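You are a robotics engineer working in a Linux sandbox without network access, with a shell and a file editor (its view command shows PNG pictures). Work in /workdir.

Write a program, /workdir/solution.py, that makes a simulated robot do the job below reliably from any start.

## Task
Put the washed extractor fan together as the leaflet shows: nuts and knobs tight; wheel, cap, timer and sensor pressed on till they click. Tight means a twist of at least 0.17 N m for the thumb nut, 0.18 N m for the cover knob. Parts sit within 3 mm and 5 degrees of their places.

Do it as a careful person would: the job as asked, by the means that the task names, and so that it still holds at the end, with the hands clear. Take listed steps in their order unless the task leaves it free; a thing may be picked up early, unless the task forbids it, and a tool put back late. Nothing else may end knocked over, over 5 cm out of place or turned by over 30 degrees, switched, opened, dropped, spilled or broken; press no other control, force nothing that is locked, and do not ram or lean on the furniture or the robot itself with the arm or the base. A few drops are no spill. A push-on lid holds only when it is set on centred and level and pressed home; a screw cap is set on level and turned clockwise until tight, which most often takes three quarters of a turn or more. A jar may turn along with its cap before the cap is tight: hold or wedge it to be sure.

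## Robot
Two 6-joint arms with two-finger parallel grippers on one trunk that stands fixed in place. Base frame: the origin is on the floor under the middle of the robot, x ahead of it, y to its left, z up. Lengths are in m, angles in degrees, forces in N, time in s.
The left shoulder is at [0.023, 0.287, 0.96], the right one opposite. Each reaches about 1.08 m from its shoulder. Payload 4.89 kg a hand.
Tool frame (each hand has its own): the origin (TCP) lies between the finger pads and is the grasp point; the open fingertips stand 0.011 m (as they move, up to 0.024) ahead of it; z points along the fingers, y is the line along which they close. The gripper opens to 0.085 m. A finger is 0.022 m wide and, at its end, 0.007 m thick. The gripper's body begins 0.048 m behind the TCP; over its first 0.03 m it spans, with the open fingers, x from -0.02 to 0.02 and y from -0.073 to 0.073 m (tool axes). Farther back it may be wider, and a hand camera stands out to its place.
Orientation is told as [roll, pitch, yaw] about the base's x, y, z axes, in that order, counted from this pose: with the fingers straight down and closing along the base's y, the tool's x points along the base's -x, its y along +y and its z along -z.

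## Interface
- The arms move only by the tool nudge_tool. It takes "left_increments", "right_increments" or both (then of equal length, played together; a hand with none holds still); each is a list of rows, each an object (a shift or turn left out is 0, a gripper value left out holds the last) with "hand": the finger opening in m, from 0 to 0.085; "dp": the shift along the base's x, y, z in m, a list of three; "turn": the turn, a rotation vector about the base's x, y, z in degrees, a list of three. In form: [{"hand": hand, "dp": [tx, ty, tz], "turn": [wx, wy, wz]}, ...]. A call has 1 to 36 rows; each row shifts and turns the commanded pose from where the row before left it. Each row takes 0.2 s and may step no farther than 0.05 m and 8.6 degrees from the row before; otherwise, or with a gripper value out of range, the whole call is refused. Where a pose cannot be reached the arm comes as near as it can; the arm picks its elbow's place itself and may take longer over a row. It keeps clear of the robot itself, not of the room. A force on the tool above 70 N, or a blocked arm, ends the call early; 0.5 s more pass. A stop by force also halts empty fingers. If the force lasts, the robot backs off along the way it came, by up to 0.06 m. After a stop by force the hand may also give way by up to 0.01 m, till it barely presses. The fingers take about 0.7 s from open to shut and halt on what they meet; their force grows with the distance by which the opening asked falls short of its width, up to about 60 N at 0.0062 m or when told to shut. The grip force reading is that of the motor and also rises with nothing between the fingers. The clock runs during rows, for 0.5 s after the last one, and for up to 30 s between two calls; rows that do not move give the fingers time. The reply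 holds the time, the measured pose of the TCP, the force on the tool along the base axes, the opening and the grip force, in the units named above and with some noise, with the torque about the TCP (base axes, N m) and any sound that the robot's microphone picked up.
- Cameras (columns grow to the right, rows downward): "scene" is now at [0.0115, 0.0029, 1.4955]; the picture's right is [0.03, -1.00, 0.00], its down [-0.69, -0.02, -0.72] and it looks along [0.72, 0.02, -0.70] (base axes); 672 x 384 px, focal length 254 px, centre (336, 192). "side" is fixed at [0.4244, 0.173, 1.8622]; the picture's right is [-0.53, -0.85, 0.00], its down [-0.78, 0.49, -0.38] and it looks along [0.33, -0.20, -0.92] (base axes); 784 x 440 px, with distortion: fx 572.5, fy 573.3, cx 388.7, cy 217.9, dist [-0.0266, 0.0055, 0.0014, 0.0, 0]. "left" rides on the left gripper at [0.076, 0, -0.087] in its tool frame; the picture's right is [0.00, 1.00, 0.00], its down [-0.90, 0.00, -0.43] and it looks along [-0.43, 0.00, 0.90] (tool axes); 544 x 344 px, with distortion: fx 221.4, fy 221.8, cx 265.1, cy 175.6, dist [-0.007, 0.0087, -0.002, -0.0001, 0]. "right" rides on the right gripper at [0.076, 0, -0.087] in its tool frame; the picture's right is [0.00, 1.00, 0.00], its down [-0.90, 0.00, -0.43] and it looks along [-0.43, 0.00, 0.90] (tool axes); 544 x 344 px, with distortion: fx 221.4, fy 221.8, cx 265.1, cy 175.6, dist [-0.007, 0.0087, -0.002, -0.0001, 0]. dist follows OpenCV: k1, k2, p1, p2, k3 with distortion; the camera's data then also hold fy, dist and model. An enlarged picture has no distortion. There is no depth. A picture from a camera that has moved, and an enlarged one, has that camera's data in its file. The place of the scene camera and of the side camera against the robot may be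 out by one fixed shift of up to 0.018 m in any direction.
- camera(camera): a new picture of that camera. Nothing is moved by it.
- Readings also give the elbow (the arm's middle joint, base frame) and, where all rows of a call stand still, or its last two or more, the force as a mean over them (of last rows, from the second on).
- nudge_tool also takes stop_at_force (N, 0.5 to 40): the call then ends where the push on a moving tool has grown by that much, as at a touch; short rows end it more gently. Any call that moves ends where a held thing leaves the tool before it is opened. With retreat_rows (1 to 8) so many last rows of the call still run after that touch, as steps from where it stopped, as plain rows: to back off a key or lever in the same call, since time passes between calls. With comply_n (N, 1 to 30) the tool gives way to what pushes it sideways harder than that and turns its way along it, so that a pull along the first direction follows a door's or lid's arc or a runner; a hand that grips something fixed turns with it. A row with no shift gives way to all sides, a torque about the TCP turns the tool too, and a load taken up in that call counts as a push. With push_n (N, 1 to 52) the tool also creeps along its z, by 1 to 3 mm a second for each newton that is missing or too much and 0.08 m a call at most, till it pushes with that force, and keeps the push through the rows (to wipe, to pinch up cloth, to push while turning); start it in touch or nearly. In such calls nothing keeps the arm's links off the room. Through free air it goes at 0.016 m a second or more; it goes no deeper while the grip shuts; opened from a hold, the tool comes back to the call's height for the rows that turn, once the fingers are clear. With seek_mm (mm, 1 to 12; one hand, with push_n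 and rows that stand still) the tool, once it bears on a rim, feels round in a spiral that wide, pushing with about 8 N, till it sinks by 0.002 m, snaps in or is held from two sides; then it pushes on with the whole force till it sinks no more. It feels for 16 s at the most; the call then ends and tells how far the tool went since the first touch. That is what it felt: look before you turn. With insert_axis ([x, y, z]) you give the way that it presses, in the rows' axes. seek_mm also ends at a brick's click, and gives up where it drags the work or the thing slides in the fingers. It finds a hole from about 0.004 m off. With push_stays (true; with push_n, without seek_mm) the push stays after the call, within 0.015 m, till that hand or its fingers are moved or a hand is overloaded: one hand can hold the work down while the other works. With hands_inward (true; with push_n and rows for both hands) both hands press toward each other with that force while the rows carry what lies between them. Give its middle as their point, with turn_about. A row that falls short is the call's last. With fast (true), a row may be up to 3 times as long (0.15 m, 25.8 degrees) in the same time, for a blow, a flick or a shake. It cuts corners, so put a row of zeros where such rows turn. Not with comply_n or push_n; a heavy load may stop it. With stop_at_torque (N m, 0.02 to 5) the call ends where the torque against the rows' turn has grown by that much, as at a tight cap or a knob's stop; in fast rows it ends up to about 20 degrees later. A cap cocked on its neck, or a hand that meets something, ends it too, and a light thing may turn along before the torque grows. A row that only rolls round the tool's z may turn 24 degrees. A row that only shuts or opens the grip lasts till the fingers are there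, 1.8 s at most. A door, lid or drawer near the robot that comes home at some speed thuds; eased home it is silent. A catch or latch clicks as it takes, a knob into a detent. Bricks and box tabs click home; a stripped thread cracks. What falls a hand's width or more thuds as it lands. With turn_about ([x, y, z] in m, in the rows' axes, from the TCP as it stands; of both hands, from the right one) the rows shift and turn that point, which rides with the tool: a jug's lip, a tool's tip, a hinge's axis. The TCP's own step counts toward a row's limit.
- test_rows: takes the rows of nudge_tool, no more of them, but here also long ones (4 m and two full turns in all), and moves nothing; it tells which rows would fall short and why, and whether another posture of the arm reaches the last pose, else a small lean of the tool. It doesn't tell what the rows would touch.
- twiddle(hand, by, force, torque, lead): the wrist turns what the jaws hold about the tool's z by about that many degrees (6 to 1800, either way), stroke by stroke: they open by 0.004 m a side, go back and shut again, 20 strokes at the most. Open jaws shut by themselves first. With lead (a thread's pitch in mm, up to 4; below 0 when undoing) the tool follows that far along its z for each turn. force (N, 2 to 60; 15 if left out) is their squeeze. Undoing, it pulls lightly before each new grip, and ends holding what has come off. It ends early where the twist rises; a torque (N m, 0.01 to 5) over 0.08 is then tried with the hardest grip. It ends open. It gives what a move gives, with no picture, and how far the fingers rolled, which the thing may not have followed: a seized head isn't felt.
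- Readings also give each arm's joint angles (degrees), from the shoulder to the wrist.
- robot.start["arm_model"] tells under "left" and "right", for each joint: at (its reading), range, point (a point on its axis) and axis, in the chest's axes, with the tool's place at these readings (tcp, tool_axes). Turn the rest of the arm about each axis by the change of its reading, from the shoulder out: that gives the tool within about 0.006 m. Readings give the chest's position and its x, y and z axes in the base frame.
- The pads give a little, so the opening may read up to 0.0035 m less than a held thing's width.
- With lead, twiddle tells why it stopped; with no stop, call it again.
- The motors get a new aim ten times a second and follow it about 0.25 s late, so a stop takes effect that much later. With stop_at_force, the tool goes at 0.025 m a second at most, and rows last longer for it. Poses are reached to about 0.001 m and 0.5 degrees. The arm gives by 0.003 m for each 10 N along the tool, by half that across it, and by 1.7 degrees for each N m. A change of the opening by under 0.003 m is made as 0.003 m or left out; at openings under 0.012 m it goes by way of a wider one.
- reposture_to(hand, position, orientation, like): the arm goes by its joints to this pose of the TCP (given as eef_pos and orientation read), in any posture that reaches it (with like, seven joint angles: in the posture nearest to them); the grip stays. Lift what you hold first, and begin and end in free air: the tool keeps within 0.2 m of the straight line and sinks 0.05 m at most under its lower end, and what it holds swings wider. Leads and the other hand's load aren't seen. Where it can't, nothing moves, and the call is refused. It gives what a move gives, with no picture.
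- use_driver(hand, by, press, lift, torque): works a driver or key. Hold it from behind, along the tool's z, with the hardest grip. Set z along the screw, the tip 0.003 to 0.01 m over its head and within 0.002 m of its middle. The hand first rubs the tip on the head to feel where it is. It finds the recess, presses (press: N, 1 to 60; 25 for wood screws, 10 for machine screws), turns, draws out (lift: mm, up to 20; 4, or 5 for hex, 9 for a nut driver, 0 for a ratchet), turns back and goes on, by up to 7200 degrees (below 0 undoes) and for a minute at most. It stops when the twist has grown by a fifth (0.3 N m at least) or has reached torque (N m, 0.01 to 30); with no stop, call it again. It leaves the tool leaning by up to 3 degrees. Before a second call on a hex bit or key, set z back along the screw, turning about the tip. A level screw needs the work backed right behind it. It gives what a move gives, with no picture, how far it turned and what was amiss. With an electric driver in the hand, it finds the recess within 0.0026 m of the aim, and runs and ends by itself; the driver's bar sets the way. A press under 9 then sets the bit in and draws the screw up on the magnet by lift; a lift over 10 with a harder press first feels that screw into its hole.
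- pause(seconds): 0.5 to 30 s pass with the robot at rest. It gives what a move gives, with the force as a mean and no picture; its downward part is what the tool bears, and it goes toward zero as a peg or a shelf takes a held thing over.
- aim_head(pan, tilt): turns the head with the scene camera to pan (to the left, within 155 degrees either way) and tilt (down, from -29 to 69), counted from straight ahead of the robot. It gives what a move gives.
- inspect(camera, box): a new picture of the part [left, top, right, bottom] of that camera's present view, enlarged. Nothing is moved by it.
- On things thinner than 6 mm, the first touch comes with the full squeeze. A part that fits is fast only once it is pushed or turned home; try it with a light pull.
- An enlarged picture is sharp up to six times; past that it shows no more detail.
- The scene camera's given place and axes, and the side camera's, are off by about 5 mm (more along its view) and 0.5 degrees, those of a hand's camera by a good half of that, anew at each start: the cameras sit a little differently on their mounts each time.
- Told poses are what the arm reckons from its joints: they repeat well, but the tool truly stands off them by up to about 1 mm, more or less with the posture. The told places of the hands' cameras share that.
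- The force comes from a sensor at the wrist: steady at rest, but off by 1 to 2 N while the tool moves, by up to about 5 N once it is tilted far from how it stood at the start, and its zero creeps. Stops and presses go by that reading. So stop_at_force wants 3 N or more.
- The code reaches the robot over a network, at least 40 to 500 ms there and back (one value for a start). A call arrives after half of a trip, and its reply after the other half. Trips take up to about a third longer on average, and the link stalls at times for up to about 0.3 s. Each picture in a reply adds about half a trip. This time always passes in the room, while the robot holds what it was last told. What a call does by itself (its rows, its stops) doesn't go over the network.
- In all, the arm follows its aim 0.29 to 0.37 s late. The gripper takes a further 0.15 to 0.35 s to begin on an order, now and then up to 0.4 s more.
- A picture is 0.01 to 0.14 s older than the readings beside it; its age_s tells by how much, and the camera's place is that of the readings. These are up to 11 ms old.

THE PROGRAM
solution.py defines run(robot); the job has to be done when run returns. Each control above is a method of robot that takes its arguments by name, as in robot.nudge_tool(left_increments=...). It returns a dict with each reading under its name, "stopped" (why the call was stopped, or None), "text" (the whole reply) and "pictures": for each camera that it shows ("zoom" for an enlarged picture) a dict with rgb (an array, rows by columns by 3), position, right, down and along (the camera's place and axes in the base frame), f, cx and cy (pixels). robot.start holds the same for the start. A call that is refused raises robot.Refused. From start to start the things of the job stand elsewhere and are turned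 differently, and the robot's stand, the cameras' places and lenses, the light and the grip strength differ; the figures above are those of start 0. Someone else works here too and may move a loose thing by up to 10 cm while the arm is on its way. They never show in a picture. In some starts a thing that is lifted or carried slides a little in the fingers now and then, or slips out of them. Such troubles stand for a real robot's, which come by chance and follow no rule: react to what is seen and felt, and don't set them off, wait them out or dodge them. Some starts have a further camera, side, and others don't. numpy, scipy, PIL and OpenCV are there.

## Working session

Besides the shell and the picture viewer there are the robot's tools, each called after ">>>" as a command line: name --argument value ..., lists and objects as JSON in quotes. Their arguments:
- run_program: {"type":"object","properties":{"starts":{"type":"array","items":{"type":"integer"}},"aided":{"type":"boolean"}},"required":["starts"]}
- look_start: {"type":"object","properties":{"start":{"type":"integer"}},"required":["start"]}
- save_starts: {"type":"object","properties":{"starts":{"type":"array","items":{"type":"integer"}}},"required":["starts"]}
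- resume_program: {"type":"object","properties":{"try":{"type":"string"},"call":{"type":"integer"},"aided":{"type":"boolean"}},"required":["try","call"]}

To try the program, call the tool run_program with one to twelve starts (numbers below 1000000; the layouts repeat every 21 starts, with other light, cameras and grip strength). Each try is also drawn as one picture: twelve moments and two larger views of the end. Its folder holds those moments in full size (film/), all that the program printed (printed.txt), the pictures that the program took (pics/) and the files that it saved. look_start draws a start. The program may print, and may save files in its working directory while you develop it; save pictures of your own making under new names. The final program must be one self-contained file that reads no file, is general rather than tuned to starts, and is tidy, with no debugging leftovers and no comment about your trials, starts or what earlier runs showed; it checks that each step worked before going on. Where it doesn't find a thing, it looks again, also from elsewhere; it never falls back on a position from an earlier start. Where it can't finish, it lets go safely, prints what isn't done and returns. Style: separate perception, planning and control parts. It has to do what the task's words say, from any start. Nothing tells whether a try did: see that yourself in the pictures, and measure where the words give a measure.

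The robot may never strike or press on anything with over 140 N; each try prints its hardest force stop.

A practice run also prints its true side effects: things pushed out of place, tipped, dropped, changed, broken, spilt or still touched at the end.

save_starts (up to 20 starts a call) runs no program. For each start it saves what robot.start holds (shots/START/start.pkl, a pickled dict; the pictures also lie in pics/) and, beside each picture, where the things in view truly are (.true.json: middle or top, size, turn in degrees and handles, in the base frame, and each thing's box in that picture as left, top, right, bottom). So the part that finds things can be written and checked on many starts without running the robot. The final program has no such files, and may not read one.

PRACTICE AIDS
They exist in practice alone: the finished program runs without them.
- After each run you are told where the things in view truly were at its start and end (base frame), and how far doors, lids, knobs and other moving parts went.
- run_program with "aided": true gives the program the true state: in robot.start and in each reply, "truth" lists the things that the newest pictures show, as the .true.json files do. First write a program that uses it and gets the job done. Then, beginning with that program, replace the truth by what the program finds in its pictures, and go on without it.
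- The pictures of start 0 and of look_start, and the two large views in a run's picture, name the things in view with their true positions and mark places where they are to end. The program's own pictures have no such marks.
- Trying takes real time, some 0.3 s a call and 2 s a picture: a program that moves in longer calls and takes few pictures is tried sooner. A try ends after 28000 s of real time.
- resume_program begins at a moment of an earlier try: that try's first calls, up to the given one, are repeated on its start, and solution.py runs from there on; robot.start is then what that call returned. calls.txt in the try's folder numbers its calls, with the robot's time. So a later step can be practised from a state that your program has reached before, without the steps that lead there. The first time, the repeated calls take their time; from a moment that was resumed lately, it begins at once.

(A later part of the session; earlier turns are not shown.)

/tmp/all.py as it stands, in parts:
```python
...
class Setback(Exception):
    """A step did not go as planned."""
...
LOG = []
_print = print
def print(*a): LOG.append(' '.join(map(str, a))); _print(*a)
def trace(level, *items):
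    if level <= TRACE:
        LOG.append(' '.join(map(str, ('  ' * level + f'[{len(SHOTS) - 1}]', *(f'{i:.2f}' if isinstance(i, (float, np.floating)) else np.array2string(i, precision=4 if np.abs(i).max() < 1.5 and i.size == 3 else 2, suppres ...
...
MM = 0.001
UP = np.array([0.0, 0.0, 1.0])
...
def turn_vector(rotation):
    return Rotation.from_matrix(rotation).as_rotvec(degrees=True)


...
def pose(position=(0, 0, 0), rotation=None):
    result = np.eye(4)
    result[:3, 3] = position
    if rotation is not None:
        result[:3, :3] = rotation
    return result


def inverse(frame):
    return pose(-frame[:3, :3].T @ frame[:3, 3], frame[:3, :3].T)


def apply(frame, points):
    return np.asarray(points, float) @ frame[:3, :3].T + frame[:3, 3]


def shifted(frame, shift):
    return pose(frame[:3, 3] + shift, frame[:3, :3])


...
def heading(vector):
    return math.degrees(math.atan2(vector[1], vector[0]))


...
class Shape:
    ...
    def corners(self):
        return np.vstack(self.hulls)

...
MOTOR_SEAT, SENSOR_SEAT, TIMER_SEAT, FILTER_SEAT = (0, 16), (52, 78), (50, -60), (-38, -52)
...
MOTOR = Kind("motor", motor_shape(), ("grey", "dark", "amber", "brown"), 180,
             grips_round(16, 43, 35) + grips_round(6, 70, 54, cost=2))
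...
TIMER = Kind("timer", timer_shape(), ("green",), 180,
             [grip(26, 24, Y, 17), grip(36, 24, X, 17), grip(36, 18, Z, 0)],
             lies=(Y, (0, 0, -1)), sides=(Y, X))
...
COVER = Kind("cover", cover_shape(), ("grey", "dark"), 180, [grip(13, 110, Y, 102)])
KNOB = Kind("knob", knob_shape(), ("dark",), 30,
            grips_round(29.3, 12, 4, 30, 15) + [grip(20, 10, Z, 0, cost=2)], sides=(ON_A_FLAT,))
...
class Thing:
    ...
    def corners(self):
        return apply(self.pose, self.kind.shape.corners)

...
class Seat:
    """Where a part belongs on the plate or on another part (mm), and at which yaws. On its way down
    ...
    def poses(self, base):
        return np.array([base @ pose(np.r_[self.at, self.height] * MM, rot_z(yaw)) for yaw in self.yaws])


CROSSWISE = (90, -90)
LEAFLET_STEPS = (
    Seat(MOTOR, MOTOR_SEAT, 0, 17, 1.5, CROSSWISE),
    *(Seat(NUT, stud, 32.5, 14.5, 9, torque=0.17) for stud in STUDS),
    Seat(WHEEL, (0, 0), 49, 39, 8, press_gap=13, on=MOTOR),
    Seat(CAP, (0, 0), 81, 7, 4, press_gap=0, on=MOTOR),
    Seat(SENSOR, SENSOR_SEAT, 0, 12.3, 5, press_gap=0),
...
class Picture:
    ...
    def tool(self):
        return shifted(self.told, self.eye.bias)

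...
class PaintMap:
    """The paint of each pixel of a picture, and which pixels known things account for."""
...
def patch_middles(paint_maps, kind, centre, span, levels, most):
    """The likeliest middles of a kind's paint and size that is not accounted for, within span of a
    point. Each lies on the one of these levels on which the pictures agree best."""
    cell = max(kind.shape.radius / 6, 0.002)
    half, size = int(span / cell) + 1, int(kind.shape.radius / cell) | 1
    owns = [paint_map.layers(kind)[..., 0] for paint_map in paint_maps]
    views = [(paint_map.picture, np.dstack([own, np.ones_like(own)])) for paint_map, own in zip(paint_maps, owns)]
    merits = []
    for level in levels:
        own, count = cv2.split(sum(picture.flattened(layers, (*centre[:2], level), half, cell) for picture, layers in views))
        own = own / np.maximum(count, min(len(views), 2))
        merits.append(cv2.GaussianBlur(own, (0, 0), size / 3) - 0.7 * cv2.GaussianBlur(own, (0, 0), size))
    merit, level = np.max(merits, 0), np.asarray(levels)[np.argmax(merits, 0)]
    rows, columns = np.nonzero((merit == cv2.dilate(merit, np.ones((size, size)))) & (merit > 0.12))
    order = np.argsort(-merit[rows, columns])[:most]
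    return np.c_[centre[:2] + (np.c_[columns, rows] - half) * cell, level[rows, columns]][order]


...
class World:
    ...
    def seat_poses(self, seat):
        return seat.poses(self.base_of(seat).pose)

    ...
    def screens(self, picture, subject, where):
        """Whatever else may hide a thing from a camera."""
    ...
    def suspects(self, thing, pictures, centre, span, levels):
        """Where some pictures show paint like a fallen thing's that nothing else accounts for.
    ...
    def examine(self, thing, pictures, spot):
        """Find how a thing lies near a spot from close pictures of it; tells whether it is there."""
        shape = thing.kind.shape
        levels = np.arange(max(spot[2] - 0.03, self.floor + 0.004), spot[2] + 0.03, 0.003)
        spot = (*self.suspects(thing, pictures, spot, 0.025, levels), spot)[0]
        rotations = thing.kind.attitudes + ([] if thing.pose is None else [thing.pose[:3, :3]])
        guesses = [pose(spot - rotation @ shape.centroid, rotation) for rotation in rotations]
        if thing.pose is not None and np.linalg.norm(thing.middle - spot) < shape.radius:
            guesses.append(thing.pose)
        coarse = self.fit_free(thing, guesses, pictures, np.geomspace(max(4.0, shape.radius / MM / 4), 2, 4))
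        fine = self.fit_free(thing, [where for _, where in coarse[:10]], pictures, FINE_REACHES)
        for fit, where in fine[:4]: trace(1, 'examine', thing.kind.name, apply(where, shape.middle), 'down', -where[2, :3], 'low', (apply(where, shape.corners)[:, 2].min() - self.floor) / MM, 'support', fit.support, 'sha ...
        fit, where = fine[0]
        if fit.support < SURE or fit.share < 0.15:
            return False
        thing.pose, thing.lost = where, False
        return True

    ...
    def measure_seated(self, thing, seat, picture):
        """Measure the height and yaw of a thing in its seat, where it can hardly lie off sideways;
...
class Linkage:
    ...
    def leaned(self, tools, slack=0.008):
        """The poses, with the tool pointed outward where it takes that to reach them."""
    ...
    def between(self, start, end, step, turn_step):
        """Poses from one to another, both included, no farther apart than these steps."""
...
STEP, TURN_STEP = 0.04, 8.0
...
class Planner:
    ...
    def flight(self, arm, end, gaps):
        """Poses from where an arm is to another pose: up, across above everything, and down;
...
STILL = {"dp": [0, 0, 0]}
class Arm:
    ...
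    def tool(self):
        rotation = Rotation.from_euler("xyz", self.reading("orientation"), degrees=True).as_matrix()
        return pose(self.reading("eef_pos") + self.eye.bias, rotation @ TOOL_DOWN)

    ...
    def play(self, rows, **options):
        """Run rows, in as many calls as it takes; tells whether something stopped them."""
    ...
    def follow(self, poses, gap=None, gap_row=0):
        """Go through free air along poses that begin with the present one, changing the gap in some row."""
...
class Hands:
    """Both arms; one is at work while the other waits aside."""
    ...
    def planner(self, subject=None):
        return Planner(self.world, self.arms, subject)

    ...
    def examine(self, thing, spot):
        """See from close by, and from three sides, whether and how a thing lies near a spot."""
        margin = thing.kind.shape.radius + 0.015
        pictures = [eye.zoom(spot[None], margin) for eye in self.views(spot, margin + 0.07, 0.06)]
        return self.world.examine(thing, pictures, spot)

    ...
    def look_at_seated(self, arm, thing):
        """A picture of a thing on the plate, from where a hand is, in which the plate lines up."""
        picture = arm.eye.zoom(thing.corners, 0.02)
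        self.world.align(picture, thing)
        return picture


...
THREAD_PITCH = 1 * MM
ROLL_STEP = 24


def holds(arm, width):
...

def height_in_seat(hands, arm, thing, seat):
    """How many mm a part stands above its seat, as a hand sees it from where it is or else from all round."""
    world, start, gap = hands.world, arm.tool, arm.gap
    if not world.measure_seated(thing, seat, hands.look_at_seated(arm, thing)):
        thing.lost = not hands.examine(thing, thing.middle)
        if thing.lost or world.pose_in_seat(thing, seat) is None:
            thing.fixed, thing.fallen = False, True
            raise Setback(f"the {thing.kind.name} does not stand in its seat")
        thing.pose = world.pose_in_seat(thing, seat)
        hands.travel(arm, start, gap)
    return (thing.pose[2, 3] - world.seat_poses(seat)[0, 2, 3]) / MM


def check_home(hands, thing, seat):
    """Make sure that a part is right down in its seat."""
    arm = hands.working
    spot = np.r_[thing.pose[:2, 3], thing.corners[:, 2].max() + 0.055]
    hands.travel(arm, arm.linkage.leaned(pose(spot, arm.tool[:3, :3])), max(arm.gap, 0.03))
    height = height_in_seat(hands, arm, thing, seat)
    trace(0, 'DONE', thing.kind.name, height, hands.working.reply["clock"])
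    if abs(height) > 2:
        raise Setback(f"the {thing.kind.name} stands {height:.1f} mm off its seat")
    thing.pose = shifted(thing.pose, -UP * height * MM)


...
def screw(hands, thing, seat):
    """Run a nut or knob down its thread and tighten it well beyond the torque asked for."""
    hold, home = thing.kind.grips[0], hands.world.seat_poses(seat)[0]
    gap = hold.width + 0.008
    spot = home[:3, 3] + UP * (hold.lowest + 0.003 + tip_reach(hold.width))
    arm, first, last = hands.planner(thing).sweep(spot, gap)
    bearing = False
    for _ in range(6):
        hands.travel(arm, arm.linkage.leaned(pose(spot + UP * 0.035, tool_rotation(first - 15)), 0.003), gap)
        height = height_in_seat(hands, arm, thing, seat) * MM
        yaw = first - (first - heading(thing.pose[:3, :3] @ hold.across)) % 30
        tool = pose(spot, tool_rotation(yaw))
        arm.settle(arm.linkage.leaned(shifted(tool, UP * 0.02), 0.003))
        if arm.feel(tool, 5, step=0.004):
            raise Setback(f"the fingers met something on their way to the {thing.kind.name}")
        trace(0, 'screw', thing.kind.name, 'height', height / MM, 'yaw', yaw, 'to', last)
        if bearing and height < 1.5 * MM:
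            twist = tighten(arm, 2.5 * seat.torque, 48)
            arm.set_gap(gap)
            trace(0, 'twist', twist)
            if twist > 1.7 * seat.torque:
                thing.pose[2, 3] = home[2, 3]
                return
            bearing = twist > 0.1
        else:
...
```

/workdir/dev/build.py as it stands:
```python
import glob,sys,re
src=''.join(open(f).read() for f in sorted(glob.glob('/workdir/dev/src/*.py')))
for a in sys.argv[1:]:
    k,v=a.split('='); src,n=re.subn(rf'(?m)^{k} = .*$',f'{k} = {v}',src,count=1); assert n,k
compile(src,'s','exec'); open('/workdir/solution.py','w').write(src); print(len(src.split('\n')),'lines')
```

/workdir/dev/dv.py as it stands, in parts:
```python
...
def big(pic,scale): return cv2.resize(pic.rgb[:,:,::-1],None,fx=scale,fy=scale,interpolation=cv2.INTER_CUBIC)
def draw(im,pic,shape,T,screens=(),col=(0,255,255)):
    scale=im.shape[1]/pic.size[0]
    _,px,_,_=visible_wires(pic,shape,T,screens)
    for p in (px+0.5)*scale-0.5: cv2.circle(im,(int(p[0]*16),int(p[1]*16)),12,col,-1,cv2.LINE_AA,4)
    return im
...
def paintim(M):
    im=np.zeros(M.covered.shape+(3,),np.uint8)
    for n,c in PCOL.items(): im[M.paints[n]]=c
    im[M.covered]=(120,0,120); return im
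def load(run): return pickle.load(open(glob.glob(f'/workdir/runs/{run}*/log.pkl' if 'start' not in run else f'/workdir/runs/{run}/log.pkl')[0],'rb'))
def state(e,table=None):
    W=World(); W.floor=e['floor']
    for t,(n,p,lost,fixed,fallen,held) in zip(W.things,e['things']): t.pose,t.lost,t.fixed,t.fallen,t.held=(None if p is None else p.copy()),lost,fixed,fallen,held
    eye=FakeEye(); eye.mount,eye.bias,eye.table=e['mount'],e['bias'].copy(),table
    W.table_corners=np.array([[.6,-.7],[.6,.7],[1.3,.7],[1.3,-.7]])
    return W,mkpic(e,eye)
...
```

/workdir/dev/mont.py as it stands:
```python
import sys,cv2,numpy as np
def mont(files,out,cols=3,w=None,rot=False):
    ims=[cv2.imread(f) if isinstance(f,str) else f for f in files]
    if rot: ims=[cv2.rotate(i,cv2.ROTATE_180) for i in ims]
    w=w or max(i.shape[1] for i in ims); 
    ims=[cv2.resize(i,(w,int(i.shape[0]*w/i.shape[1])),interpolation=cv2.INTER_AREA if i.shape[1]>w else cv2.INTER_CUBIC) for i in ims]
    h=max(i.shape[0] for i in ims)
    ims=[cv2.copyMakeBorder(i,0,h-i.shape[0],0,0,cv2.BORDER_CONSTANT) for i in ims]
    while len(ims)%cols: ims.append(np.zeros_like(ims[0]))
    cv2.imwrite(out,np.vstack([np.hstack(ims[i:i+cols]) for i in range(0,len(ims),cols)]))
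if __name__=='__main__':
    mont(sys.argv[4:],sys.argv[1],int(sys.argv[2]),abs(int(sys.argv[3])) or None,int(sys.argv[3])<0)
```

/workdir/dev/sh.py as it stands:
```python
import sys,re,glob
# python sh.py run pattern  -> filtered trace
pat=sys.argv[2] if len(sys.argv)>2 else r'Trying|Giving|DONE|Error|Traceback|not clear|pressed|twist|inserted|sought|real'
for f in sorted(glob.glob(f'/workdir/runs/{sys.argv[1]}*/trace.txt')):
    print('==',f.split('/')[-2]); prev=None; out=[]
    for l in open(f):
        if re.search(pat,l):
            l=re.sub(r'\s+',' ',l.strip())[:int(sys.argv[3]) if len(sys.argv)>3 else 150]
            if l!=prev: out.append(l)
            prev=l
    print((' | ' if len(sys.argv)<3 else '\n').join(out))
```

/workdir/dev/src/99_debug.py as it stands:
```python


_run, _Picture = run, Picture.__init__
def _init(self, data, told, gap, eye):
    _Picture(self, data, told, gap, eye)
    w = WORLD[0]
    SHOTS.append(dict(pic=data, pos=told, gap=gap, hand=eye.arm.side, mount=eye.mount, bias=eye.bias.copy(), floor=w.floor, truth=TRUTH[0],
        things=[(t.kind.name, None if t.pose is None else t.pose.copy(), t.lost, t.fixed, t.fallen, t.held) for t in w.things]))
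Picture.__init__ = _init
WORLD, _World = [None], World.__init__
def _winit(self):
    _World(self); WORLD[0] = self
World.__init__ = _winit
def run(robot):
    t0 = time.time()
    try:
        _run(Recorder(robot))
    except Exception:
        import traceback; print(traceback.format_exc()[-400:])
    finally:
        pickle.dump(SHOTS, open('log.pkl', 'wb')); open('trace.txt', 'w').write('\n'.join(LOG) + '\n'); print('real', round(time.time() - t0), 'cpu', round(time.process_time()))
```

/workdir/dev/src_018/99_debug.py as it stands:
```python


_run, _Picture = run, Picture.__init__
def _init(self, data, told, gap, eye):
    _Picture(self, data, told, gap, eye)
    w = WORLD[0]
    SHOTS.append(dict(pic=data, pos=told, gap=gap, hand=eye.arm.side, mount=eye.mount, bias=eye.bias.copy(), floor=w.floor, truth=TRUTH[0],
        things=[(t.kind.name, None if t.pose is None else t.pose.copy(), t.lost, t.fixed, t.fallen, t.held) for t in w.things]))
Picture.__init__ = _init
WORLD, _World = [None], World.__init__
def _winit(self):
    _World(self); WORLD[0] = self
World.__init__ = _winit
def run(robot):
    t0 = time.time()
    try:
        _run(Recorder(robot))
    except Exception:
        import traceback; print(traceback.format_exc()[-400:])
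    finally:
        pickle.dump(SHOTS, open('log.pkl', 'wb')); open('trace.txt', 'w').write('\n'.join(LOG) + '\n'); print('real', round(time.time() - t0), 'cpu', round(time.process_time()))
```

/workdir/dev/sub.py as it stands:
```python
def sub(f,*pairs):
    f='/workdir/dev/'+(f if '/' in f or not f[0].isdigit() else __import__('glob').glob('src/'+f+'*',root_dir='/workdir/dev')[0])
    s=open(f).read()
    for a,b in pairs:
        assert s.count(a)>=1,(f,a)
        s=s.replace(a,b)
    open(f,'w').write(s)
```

```bash
cd /workdir/dev; cat > t1.py <<'E'
from dv import *
L=load('021_start1'); L5=load('021_start5')
ims=[]
for e in (L[108],L[113],L5[162]):
    W,p=state(e)
    seat=[s for s in LEAFLET_STEPS if s.kind is KNOB]
    kn=[t for t in W.things if t.kind is KNOB and t.fixed][0]
    T=kn.pose.copy(); T[2,3]=0.764+0.0995
    im=big(p,1); im=np.clip((im/255.)**0.6*255,0,255).astype(np.uint8); ims.append(im.copy())
    print([ (t['name'],t['centre'],t['yaw'],t['tilt']) for t in e['truth'] if 'knob' in t['name']], kn.pose[:3,3], heading(kn.pose[:3,0]), p.size)
    draw(im,p,KNOB.shape,inverse(p.camera)@T,W.screens(p,kn,T)); ims.append(im)
cv2.imwrite('/tmp/a.png',np.vstack([np.hstack(ims[i:i+2]) for i in (0,2,4)]))
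E
python t1.py
```

```text
[('cover knob', [0.815, 0.142, 0.873], 125.0, 0), ('cover knob', [0.673, 0.399, 0.75], -2.0, 0)] [0.815 0.142 0.864] -5.550373487057965 [544 346]
[('cover knob', [0.815, 0.142, 0.873], 123.0, 0), ('cover knob', [0.673, 0.399, 0.75], -2.0, 0)] [0.815 0.142 0.861] 4.010405501464494 [544 346]
[('cover knob', [0.815, 0.042, 0.873], -44.0, 0), ('cover knob', [0.668, 0.227, 0.75], 96.0, 0)] [0.815 0.042 0.864] 26.888766947004576 [544 346]
```

View /tmp/a.png

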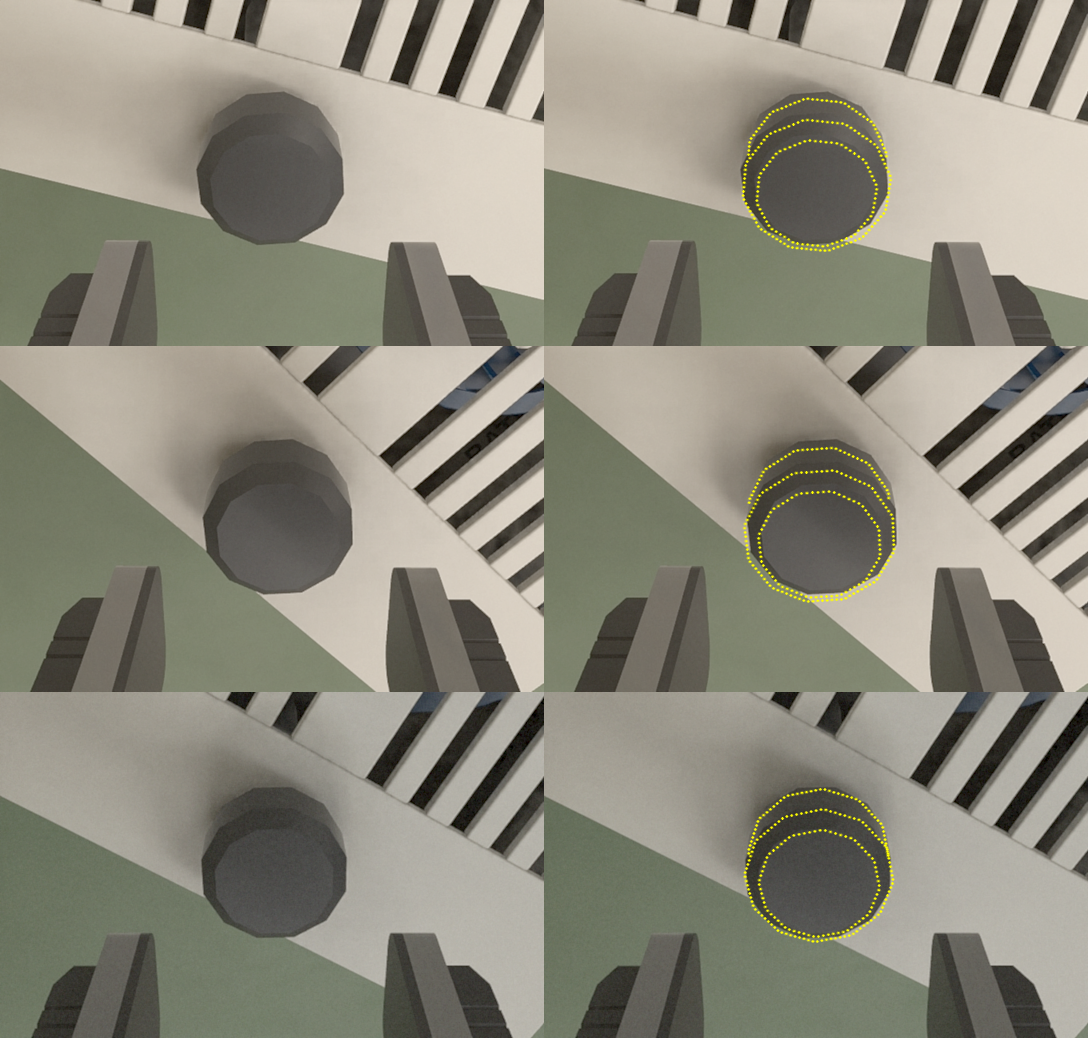

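```bash
cd /workdir/dev; python sh.py 021_start1 'align|mount|seated (cover|filter)|inserted|held (cover|knob)' 150 | awk 'NR<8 || /\[(9[0-9]|10[0-9]|11[0-3])\]/' | head -50
```

```text
== 021_start1
[17] mount [ 1.55 -2.54 -2.63] [-0.3892 -0.118 -0.098 ] bias [ 0.0174 -0.0402 0.2 ] plate [0.815 0.05 0.764] 0.33
[23] mount [ 0. -0.2 -3.61] [ 0.186 -0.1036 -0.3818] bias [ 0.1054 -0.0851 0.1 ] plate [0.815 0.05 0.764] 0.13
[27] align [-0.18 0.01] support 0.74 evidence 189.88 bias [ 0.1054 -0.0851 0.1 ]
[27] inserted to -0.12 off [-0.61 0.27]
[28] align [ 0.15 -0.16] support 0.76 evidence 220.69 bias [ 0.2884 -0.0965 0.1 ]
[32] align [-0.79 -0.08] support 0.69 evidence 62.26 bias [ 0.0174 -0.0402 0.2 ]
[90] align [-0.22 0.31] support 0.77 evidence 70.30 bias [0.3482 0.0876 0.2 ]
[94] align [ 0.78 -0.15] support 0.69 evidence 42.15 bias [ 0.5726 -0.2238 0.2 ]
[94] inserted to -0.27 off [ 0.13 -0.1 ]
[95] align [-0.23 0.08] support 0.67 evidence 59.63 bias [-0.2084 -0.076 0.2 ]
[95] seated filter [ 0.07 0.38 0.16 -0.06 0.47 -0.25] height 0.16 support 0.80 share 0.49
[99] held cover [-0.45 0.3 -0.08 -0.03 0.24 -0.04] support 0.84 share 0.19 | free [-0.48 0.3 -0.13 -0.03 0.21 -0.03] 0.84
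[99] align [0. 0.] support 0.00 evidence 0.00 bias [ 0.3639 -0.0291 0.1 ]
[99] inserted to -0.02 off [0.44 0.85]
[100] align [-0.2 -0.05] support 0.59 evidence 6.03 bias [ 0.3639 -0.0291 0.1 ]
[100] seated cover [ 0.04 -0.38 0.04 0.39 0.08 -0.02] height 0.04 support 0.62 share 0.35
[104] held knob [ 0.17 0.2 -0.1 0.02 -0.5 0.03] support 0.88 share 0.56 | free [ 0.84 0.21 -1.07 0.03 0.3 0.01] 0.92
[104] align [-0.07 0.35] support 0.66 evidence 16.06 bias [ 0.3639 -0.0291 0.1 ]
[104] inserted to 5.50 off [ 0.73 -0.03]
[105] align [-0. 0.89] support 0.99 evidence 18.36 bias [ 0.4305 -0.3838 0.1 ]
[106] align [ 0. -0.15] support 0.99 evidence 18.40 bias [ 0.4322 -1.2711 0.1 ]
[106] left 1364.60 34 {'stop_at_torque': 0.12} [0.8154 0.1415 0.8944] [-0.1 0. 62.9] F [ 1.1 -0.3 -0.2] T -0.05 gap 29.70 stopped in row 8: the torque
[107] align [ 0. -0.16] support 0.99 evidence 18.96 bias [ 0.432 -1.1251 0.1 ]
[108] align [-0. 0.31] support 0.99 evidence 14.76 bias [ 0.4316 -0.9658 0.1 ]
[109] align [ 0. -0.18] support 0.99 evidence 19.58 bias [ 0.4322 -1.2711 0.1 ]
[109] left 1411.70 34 {'stop_at_torque': 0.12} [0.8145 0.1415 0.8941] [ 0.1 0.1 138.4] F [-1.9 -0.3 0.1] T -0.11 gap 29.10 stopped in row 5: the torqu
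[110] align [-0. 0.06] support 0.99 evidence 19.55 bias [ 0.4319 -1.088 0.1 ]
[111] align [ 0. -0.07] support 0.99 evidence 18.39 bias [ 0.432 -1.1439 0.1 ]
[112] align [ 0. -0.1] support 0.99 evidence 18.91 bias [ 0.4319 -1.0744 0.1 ]
[112] left 1450.70 34 {'stop_at_torque': 0.12} [0.8141 0.1421 0.8944] [ 0.1 0.1 134. ] F [ 0.4 0. -0.4] T 0.02 gap 29.70 stopped in row 5: the torque 
[113] align [ 0. -0.02] support 0.99 evidence 19.55 bias [ 0.4317 -0.9705 0.1 ]
```

```bash
cd /workdir/dev; python sh.py 021_start3 'Trying|suspects|examine|left the|not found|found' 230 | sed -n '14,44p'
```

```text
[11] found knob [0.6006 0.3075 0.75 ] 0.52
[26] right 167.00 16 [ 0.8581 -0.1226 0.8842] [-0.2 -0.4 18.4] F [ 0.3 -1.2 0.7] T 0.02 gap 0.00 stopped in row 8: the held thing left the tool
Trying again: something slipped from the right hand
[29] suspects motor [[0.897, -0.168, 0.745], [0.226, -0.186, 0.785], [0.179, -0.186, 0.765], [0.207, -0.363, 0.775], [0.16, -0.382, 0.755], [0.365, -0.177, 0.845]]
[32] suspects motor [[0.897, -0.14, 0.753]]
[32] examine motor [ 0.8899 -0.1362 0.7278] down [0.0569 0.1035 0.993 ] low -56.09 support 0.28 share 0.39 evidence -112.97
[32] examine motor [ 0.8856 -0.1271 0.7294] down [-0.4698 0.5046 0.7243] low -43.89 support 0.27 share 0.40 evidence -119.52
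[32] examine motor [ 0.8919 -0.1255 0.7291] down [-0.0147 0.6874 0.7262] low -44.25 support 0.26 share 0.39 evidence -134.09
[32] examine motor [ 0.8868 -0.1252 0.7307] down [-0.5143 -0.4965 0.6993] low -41.46 support 0.26 share 0.40 evidence -134.30
[42] suspects motor [[0.897, -0.158, 0.765]]
[45] suspects motor [[0.906, -0.186, 0.768]]
[45] examine motor [ 0.9077 -0.1809 0.7335] down [-0.1626 0.0294 0.9862] low -50.24 support 0.27 share 0.42 evidence -127.92
[45] examine motor [ 0.9068 -0.1821 0.7376] down [-0.0544 0.1453 0.9879] low -46.20 support 0.26 share 0.41 evidence -133.71
[45] examine motor [ 0.9057 -0.1839 0.7372] down [-0.0661 0.077 0.9948] low -46.80 support 0.25 share 0.39 evidence -138.90
[45] examine motor [ 0.9089 -0.1804 0.7328] down [-0.1665 -0.0765 0.9831] low -50.80 support 0.26 share 0.44 evidence -147.76
[53] not found knob 0.00
[53] suspects motor [[0.095, 0.27, 0.755], [0.095, -0.242, 0.755], [0.179, 0.196, 0.815], [0.216, 0.0, 0.865], [0.291, -0.205, 0.865], [0.897, -0.158, 0.765]]
[56] suspects motor [[0.906, -0.186, 0.765]]
[56] examine motor [ 0.9084 -0.1805 0.7333] down [-0.1115 0.1662 0.9798] low -50.19 support 0.28 share 0.41 evidence -120.57
[56] examine motor [ 0.9083 -0.1807 0.7332] down [-0.1815 0.0083 0.9834] low -50.47 support 0.26 share 0.42 evidence -138.02
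[56] examine motor [ 0.9053 -0.1859 0.7329] down [0.0176 0.016 0.9997] low -51.09 support 0.25 share 0.40 evidence -142.43
[56] examine motor [ 0.9083 -0.1808 0.7333] down [-0.1669 -0.0731 0.9833] low -50.30 support 0.26 share 0.43 evidence -147.72
Trying again: the motor is nowhere to be seen
[59] not found knob 0.00
[59] suspects motor [[0.897, -0.168, 0.745], [0.244, -0.186, 0.795], [0.198, -0.186, 0.775], [0.132, -0.391, 0.745], [0.226, -0.345, 0.785], [0.272, -0.326, 0.805]]
[62] suspects motor [[0.906, -0.14, 0.756]]
[62] examine motor [ 0.8893 -0.1387 0.735 ] down [-0.3995 0.4522 0.7974] low -41.32 support 0.23 share 0.45 evidence -185.42
[62] examine motor [ 0.9232 -0.1212 0.7533] down [0.0357 0.9993 0.0111] low -39.96 support 0.24 share 0.50 evidence -190.27
[62] examine motor [ 0.8888 -0.1426 0.7325] down [-0.658 -0.0761 0.7492] low -41.79 support 0.23 share 0.49 evidence -193.37
[62] examine motor [ 0.8913 -0.1383 0.7292] down [0.0501 0.6102 0.7907] low -46.79 support 0.21 share 0.44 evidence -201.80
[72] found knob [ 0.6251 -0.035 0.75 ] 0.58
```

```bash
cd /workdir/dev; cat > t1.py <<'E'
from dv import *
L=load('021_start3')
ims=[]
W,p=state(L[29]); tab=p.eye.table
for i in (29,30,32):
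    W,p=state(L[i],tab); ims+= [cv2.resize(big(p,1),(544,344)),cv2.resize(paintim(PaintMap(p)),(544,344))]
print([(t['name'],t['centre'],t['yaw'],t['tilt']) for t in L[29]['truth'] if 'motor' in t['name']], MOTOR.shape.centroid, MOTOR.shape.middle, MOTOR.shape.radius)
cv2.imwrite('/tmp/a.png',np.vstack([np.hstack(ims[i:i+2]) for i in (0,2,4)]))
E
python t1.py
```

```text
[('fan motor', [0.894, -0.16, 0.784], 33.0, 0)] [-0.    -0.     0.019] [0.    0.    0.044] 0.05591064299397745
```

View /tmp/a.png

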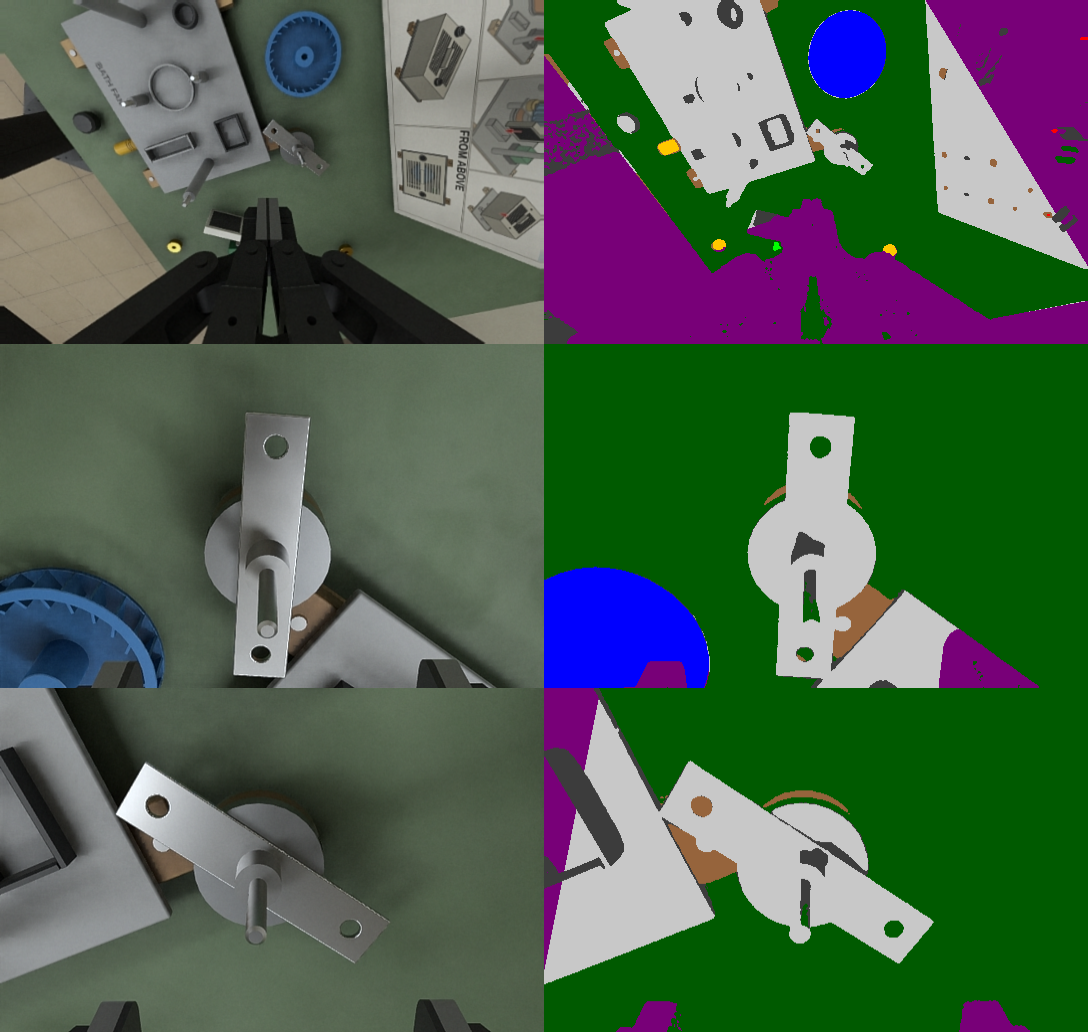

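```bash
cd /workdir/dev; grep -h '^real' ../runs/021_start*/trace.txt; wc -l ../runs/021_start*/calls.txt; cp -r src src_021; cat > e.py <<'E'
from sub import sub
sub('24',("Seat(TIMER, TIMER_SEAT, 0, 13, 5, CROSSWISE","Seat(TIMER, TIMER_SEAT, 0, 13, 10, CROSSWISE"))
sub('60',('''    @staticmethod
    def rows(poses):
        return [{"dp": (b[:3, 3] - a[:3, 3]).tolist(), "turn": turn_vector(b[:3, :3] @ a[:3, :3].T).tolist()}
                for a, b in zip(poses, poses[1:])]
''','''    @staticmethod
    def rows(poses):
        """The rows that lead through some poses, none of them longer than a row may be."""
        rows = []
        for a, b in zip(poses, poses[1:]):
            shift, rotation = b[:3, 3] - a[:3, 3], turn_vector(b[:3, :3] @ a[:3, :3].T)
            count = math.ceil(max(np.linalg.norm(shift) / ROW_SHIFT, np.linalg.norm(rotation) / ROW_TURN, 1))
            rows += [{"dp": (shift / count).tolist(), "turn": (rotation / count).tolist()}] * count
        return rows
'''),
("MOST_ROWS = 36\n","MOST_ROWS, ROW_SHIFT, ROW_TURN = 36, 0.049, 8.5\n"),
('''    def follow(self, poses, gap=None, gap_row=0):
        """Go through free air along poses that begin with the present one, changing the gap in some row."""
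        rows = self.rows(poses) + [STILL]
        if gap is not None and abs(gap - self.gap) > 0.0015:
            rows[gap_row:gap_row] = [{"hand": gap}] + [STILL] * 2
        stopped = self.play(rows)
''','''    def follow(self, poses, gap=None, gap_at=0):
        """Go through free air along poses that begin with the present one, changing the gap at one of them."""
        change = [{"hand": gap}, STILL, STILL] if gap is not None and abs(gap - self.gap) > 0.0015 else []
        stopped = self.play(self.rows(poses[:gap_at + 1]) + change + self.rows(poses[gap_at:]) + [STILL])
'''))
sub('55',('''        corners = [start, *linkage.leaned(np.vstack([up[1:], across, across[-1:], down[:-1]]), slack), end]
        legs = [linkage.between(a, b, 1.2 * STEP, 8.4)[1:] for a, b in zip(corners, corners[1:])]
        return np.vstack([[start], *legs]), sum(map(len, legs[:len(up) - 1]))
''','''        return [start, *linkage.leaned(np.vstack([up[1:], across, across[-1:], down[:-1]]), slack), end], len(up) - 1
'''))
sub('40',("for thing in self.things if thing.fixed and thing is not subject]","for thing in self.things if thing.fixed and thing is not subject and thing.kind is not COVER]"),
('''"""Correct a hand's bias from how the fixed things but one show in its picture."""''','''"""Correct a hand's bias from how the other fixed things show in its picture. The cover has too much play."""'''))
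E
python e.py; cat > t1.py <<'E'
from dv import *
L=load('021_start3')
W,p=state(L[29]); tab=p.eye.table
for i,spot in ((30,[0.897, -0.168, 0.745]),(43,[0.897, -0.158, 0.765])):
    W,_=state(L[i],tab); pics=[state(L[j],tab)[1] for j in range(i,i+3)]
    m=[t for t in W.things if t.kind is MOTOR][0]
    spot=np.array(spot)
    levels = np.arange(max(spot[2] - 0.03, W.floor + 0.004), spot[2] + 0.03, 0.003)
    for span in (0.025,0.05,0.08,0.12): print(span,W.suspects(m,pics,spot,span,levels))
E
python t1.py
```

```text
   890 ../runs/021_start0/calls.txt
   756 ../runs/021_start1/calls.txt
   975 ../runs/021_start2/calls.txt
   990 ../runs/021_start3/calls.txt
   262 ../runs/021_start4/calls.txt
   717 ../runs/021_start5/calls.txt
  4590 total
0.025 [[ 0.888 -0.14   0.753]
 [ 0.925 -0.196  0.75 ]]
0.05 [[ 0.897 -0.159  0.753]]
0.08 [[ 0.897 -0.168  0.75 ]]
0.12 [[ 0.897 -0.159  0.753]]
0.025 [[ 0.906 -0.186  0.771]]
0.05 [[ 0.897 -0.167  0.747]]
0.08 [[ 0.897 -0.167  0.744]]
0.12 [[ 0.897 -0.167  0.744]]
```

```bash
cd /workdir/dev; cat > e.py <<'E'
from sub import sub
sub('40',('''        spot = (*self.suspects(thing, pictures, spot, 0.025, levels), spot)[0]
''','''        spot = (*self.suspects(thing, pictures, spot, 0.015 + shape.radius, levels), spot)[0]
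'''),
('''        guesses = [pose(spot - rotation @ shape.centroid, rotation) for rotation in rotations]
''','''        guesses = [pose(spot - rotation @ shape.centroid, rotation) for rotation in rotations]
        guesses = [shifted(guess, UP * max(self.floor - apply(guess, shape.corners)[:, 2].min(), 0)) for guess in guesses]
'''))
sub('35',("cell = max(kind.shape.radius / 6, 0.002)","cell = max(min(kind.shape.radius / 6, span / 20), 0.002)"))
sub('70',('''def height_in_seat(hands, arm, thing, seat):
    """How many mm a part stands above its seat, as a hand sees it from where it is or else from all round."""
    world, start, gap = hands.world, arm.tool, arm.gap
    if not world.measure_seated(thing, seat, hands.look_at_seated(arm, thing)):
''','''def height_in_seat(hands, arm, thing, seat, most):
    """How many mm a part stands above its seat, as a hand sees it from where it is; or as it shows
    from all round, if it seems to lean or to stand higher than at most."""
    world, start, gap = hands.world, arm.tool, arm.gap
    home = world.seat_poses(seat)[0, 2, 3]
    if not world.measure_seated(thing, seat, hands.look_at_seated(arm, thing)) or thing.pose[2, 3] - home > most * MM:
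'''),
("    return (thing.pose[2, 3] - world.seat_poses(seat)[0, 2, 3]) / MM\n","    return (thing.pose[2, 3] - home) / MM\n"),
('''    height = height_in_seat(hands, arm, thing, seat)
    trace(0, 'DONE', thing.kind.name, height, hands.working.reply["clock"])
    if abs(height) > 2:
        raise Setback(f"the {thing.kind.name} stands {height:.1f} mm off its seat")
''','''    height = height_in_seat(hands, arm, thing, seat, HOME_MM)
    trace(0, 'DONE', thing.kind.name, height, hands.working.reply["clock"])
    if height > HOME_MM:
        raise Setback(f"the {thing.kind.name} stands {height:.1f} mm above its seat")
'''),
('''        height = height_in_seat(hands, arm, thing, seat)
        raise Setback(f"the {thing.kind.name} does not click''','''        height = height_in_seat(hands, arm, thing, seat, seat.slip)
        raise Setback(f"the {thing.kind.name} does not click'''),
("        height = height_in_seat(hands, arm, thing, seat) * MM\n","        height = height_in_seat(hands, arm, thing, seat, seat.slip) * MM\n"),
("if bearing and height < 1.5 * MM:","if bearing and height < 3.5 * MM:"),
("ROLL_STEP = 24\n","ROLL_STEP = 24\nHOME_MM = 2\n"))
E
python e.py; cat > t1.py <<'E'
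from dv import *
L=load('021_start3')
W,p=state(L[29]); tab=p.eye.table
for i,spot in ((30,[0.897, -0.168, 0.745]),(43,[0.897, -0.158, 0.765])):
    W,_=state(L[i],tab); pics=[state(L[j],tab)[1] for j in range(i,i+3)]
    m=[t for t in W.things if t.kind is MOTOR][0]
    t=time.time(); W.examine(m,pics,np.array(spot)); print(time.time()-t)
_print('\n'.join(LOG))
E
python t1.py | cut -c1-170 | tail -13; python sh.py 021_start0 'left the|Trying|examine' 200 | head -12;  python sh.py 021_start4 'left the' 200;  python sh.py 021_start2 'measure wheel|confirm wheel|not where|found wheel' 200; python sh.py 021_start0 'measure timer|confirm timer|not where|found timer' 200
```

```text
14.274864912033081
15.339154243469238
== 021_start0
Trying again: the timer does not go into its seat
[79] examine timer [ 0.8601 -0.2102 0.7584] down [ 0.0013 -0.003 -1. ] low 0.39 support 0.81 share 0.95 evidence 367.84
[79] examine timer [ 0.86 -0.2102 0.7584] down [-0.0011 0.003 -1. ] low 0.39 support 0.81 share 0.95 evidence 367.28
[79] examine timer [ 0.8601 -0.2102 0.7584] down [ 0.0011 -0.0029 -1. ] low 0.39 support 0.81 share 0.95 evidence 366.99
[79] examine timer [ 0.8601 -0.2102 0.7584] down [ 0.0011 -0.003 -1. ] low 0.39 support 0.81 share 0.95 evidence 365.95
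Trying again: the timer does not go into its seat
[91] examine timer [ 0.8594 -0.2103 0.7582] down [ 0.0021 -0.0026 -1. ] low 0.13 support 0.85 share 0.95 evidence 403.33
[91] examine timer [ 0.8594 -0.2103 0.7582] down [-0.0022 0.0026 -1. ] low 0.12 support 0.85 share 0.95 evidence 402.21
[91] examine timer [ 0.8594 -0.2103 0.7582] down [-0.0022 0.0025 -1. ] low 0.13 support 0.85 share 0.95 evidence 402.11
[91] examine timer [ 0.8594 -0.2103 0.7582] down [ 0.0021 -0.0026 -1. ] low 0.13 support 0.85 share 0.95 evidence 401.87
Trying again: the timer does not go into its seat
== 021_start4

== 021_start2
[11] found wheel [ 0.8987 -0.2822 0.756 ] 0.63
[24] confirm wheel score 0.94 shown 1.00 support 0.76 share 0.85 moved [ 1.38 -2.15]
[29] confirm wheel score 0.93 shown 1.00 support 0.74 share 0.85 moved [-0.39 -0.04]
[44] confirm wheel score 0.97 shown 1.00 support 0.77 share 0.81 moved [-0.26 0.25]
[45] measure wheel support 0.80 share 0.81 moved [-0.39 -0.12] turn 0.11
[46] measure wheel support 0.12 share 0.66 moved [0.73 0.37] turn 0.00
Trying again: the wheel is not where it was
[49] found wheel [ 0.9933 -0.2802 0.756 ] 0.67
[50] confirm wheel score 0.96 shown 1.00 support 0.79 share 0.82 moved [-0.51 -0.57]
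[51] measure wheel support 0.80 share 0.82 moved [-0.53 -0.1 ] turn 0.06
[52] measure wheel support 0.77 share 0.69 moved [ 0.43 -0.16] turn 0.04
== 021_start0
[11] found timer [ 0.662 -0.1355 0.753 ] 0.68
[29] confirm timer score 0.82 shown 1.00 support 0.83 share 0.92 moved [0.68 6.63]
[45] confirm timer score 0.88 shown 1.00 support 0.74 share 0.80 moved [ 0.14 -0.65]
[55] confirm timer score 0.85 shown 1.00 support 0.73 share 0.89 moved [ 1.21 -0.62]
[59] confirm timer score 0.88 shown 1.00 support 0.86 share 0.84 moved [-1.38 0.14]
[64] confirm timer score 0.93 shown 1.00 support 0.90 share 0.71 moved [ 0.78 -0.11]
[65] measure timer support 0.93 share 0.71 moved [-0.16 -0. ] turn -0.19
[66] measure timer support 0.85 share 0.74 moved [0.26 0.01] turn -0.06
[68] confirm timer score 0.76 shown 1.00 support 0.91 share 0.94 moved [0.3 0.33]
[69] measure timer support 0.96 share 0.94 moved [ 0.27 -0.07] turn -0.02
[70] measure timer support 0.94 share 0.94 moved [-0.36 0.12] turn 0.11
[81] measure timer support 0.89 share 0.94 moved [-0.12 0.02] turn -0.51
[82] measure timer support 0.88 share 0.94 moved [0.01 0.1 ] turn 0.88
[93] measure timer support 0.90 share 0.94 moved [0.05 0.07] turn -0.45
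[94] measure timer support 0.90 share 0.94 moved [-0.11 0.06] turn 0.40
[105] measure timer support 0.90 share 0.94 moved [-0.17 -0.22] turn -0.42
[106] measure timer support 0.11 share 0.94 moved [ 0.25 -0. ] turn -0.11
Trying again: the timer is not where it was
[114] measure timer support 0.88 share 0.94 moved [-0.23 -0. ] turn 0.31
[115] measure timer support 0.86 share 0.94 moved [ 0.15 -0.04] turn 0.21
[126] measure timer support 0.88 share 0.94 moved [-0.01 0.1 ] turn -0.56
[127] measure timer support 0.86 share 0.94 moved [0.1 0.26] turn 1.20
[135] measure timer support 0.90 share 0.94 moved [ 0.16 -0.14] turn -0.23
[136] measure timer support 0.87 share 0.94 moved [-0.19 0.35] turn 0.75
[147] measure timer support 0.82 share 0.94 moved [-0.02 0.16] turn -0.18
[148] measure timer support 0.81 share 0.94 moved [-0.44 0.11] turn 1.21
[159] measure timer support 0.89 share 0.94 moved [ 0.18 -0.07] turn -0.22
[160] measure timer support 0.87 share 0.94 moved [0.06 0.08] turn 0.62
[171] measure timer support 0.88 share 0.94 moved [-0.07 0.06] turn -0.05
[172] measure timer support 0.87 share 0.94 moved [-0.07 0.31] turn 0.25
[183] measure timer support 0.86 share 0.94 moved [-0.13 0. ] turn -0.64
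[184] measure timer support 0.82 share 0.94 moved [-0.05 0.24] turn -0.21
[195] measure timer support 0.89 share 0.94 moved [-0.04 -0.15] turn -0.48
[196] measure timer support 0.85 share 0.94 moved [0.23 0.25] turn 1.01
[207] measure timer support 0.89 share 0.94 moved [ 0.04 -0.15] turn -0.55
[208] measure timer support 0.89 share 0.94 moved [0.09 0.12] turn 0.28
[219] measure timer support 0.89 share 0.94 moved [-0.32 -0.18] turn -0.00
[220] measure timer support 0.84 share 0.94 moved [-0.13 0.05] turn 0.50Traceback (most recent call last):
  File "/workdir/dev/t1.py", line 8, in <module>
    _print('\n'.join(LOG))
    ^^^^^^
NameError: name '_print' is not defined. Did you mean: 'print'?
```

```bash
cd /workdir/dev; sed -i 's/_print(/print(/' t1.py; sed -i "s/^print('.n'.join(LOG))/sys.stdout.write('\\\\n'.join(LOG))/" t1.py; cat >> src/99_debug.py <<'E'


SABOTAGE = 0
import random
_fly, DROPPED = Hands.fly, {}
def fly(self, arm, target, gap=None):
    thing = next((t for t in self.world.things if t.held is not None), None)
    if SABOTAGE and thing is not None and thing not in DROPPED:
        DROPPED[thing] = rng = random.Random(str(arm.tool.round(4).tolist()))
        if rng.random() < SABOTAGE:
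            poses, risen = self.planner().flight(arm, target, [arm.gap])
            at = rng.randrange(max(risen - 1, 1), len(poses) - 1)
            arm.play(arm.rows(poses[:at + 1]) + [{"hand": min(arm.gap + 0.012, 0.085)}, STILL, STILL, {"hand": 0}, STILL])
            trace(0, 'SABOTAGE', thing.kind.name, at, len(poses), (arm.tool @ thing.held)[:3, 3])
            raise Setback("sabotage")
    return _fly(self, arm, target, gap)
Hands.fly = fly
E
python build.py ATTEMPTS=6; python t1.py | cut -c1-170 | tail -13
```

```text
2140 lines
15.145773649215698
  [-1] suspects motor [[0.897, -0.164, 0.756]]
  [-1] examine motor [ 0.8939 -0.1604  0.785 ] down [-0.0027 -0.0001 -1.    ] low 0.89 support 0.77 share 0.66 evidence 573.15
  [-1] examine motor [ 0.8939 -0.1604  0.7848] down [-0.0015  0.0015 -1.    ] low 0.71 support 0.45 share 0.65 evidence 76.29
  [-1] examine motor [ 0.8939 -0.1604  0.7848] down [-0.0022 -0.0016 -1.    ] low 0.76 support 0.44 share 0.64 evidence 56.48
  [-1] examine motor [ 0.8939 -0.1604  0.7848] down [-0.0013  0.0035 -1.    ] low 0.66 support 0.41 share 0.65 evidence 13.53
14.976105213165283
  [-1] suspects motor [[0.897, -0.162, 0.753]]
  [-1] examine motor [ 0.8939 -0.1603  0.7848] down [-0.0019 -0.0006 -1.    ] low 0.76 support 0.77 share 0.65 evidence 570.77
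  [-1] examine motor [ 0.8939 -0.1603  0.7845] down [-0.0026 -0.0016 -1.    ] low 0.41 support 0.46 share 0.66 evidence 97.35
  [-1] examine motor [ 0.8939 -0.1603  0.7846] down [-0.0015  0.0007 -1.    ] low 0.60 support 0.43 share 0.65 evidence 53.03
  [-1] examine motor [ 0.8939 -0.1603  0.7844] down [-0.0028  0.0029 -1.    ] low 0.31 support 0.42 share 0.65 evidence 26.93
15.145773649215698
```

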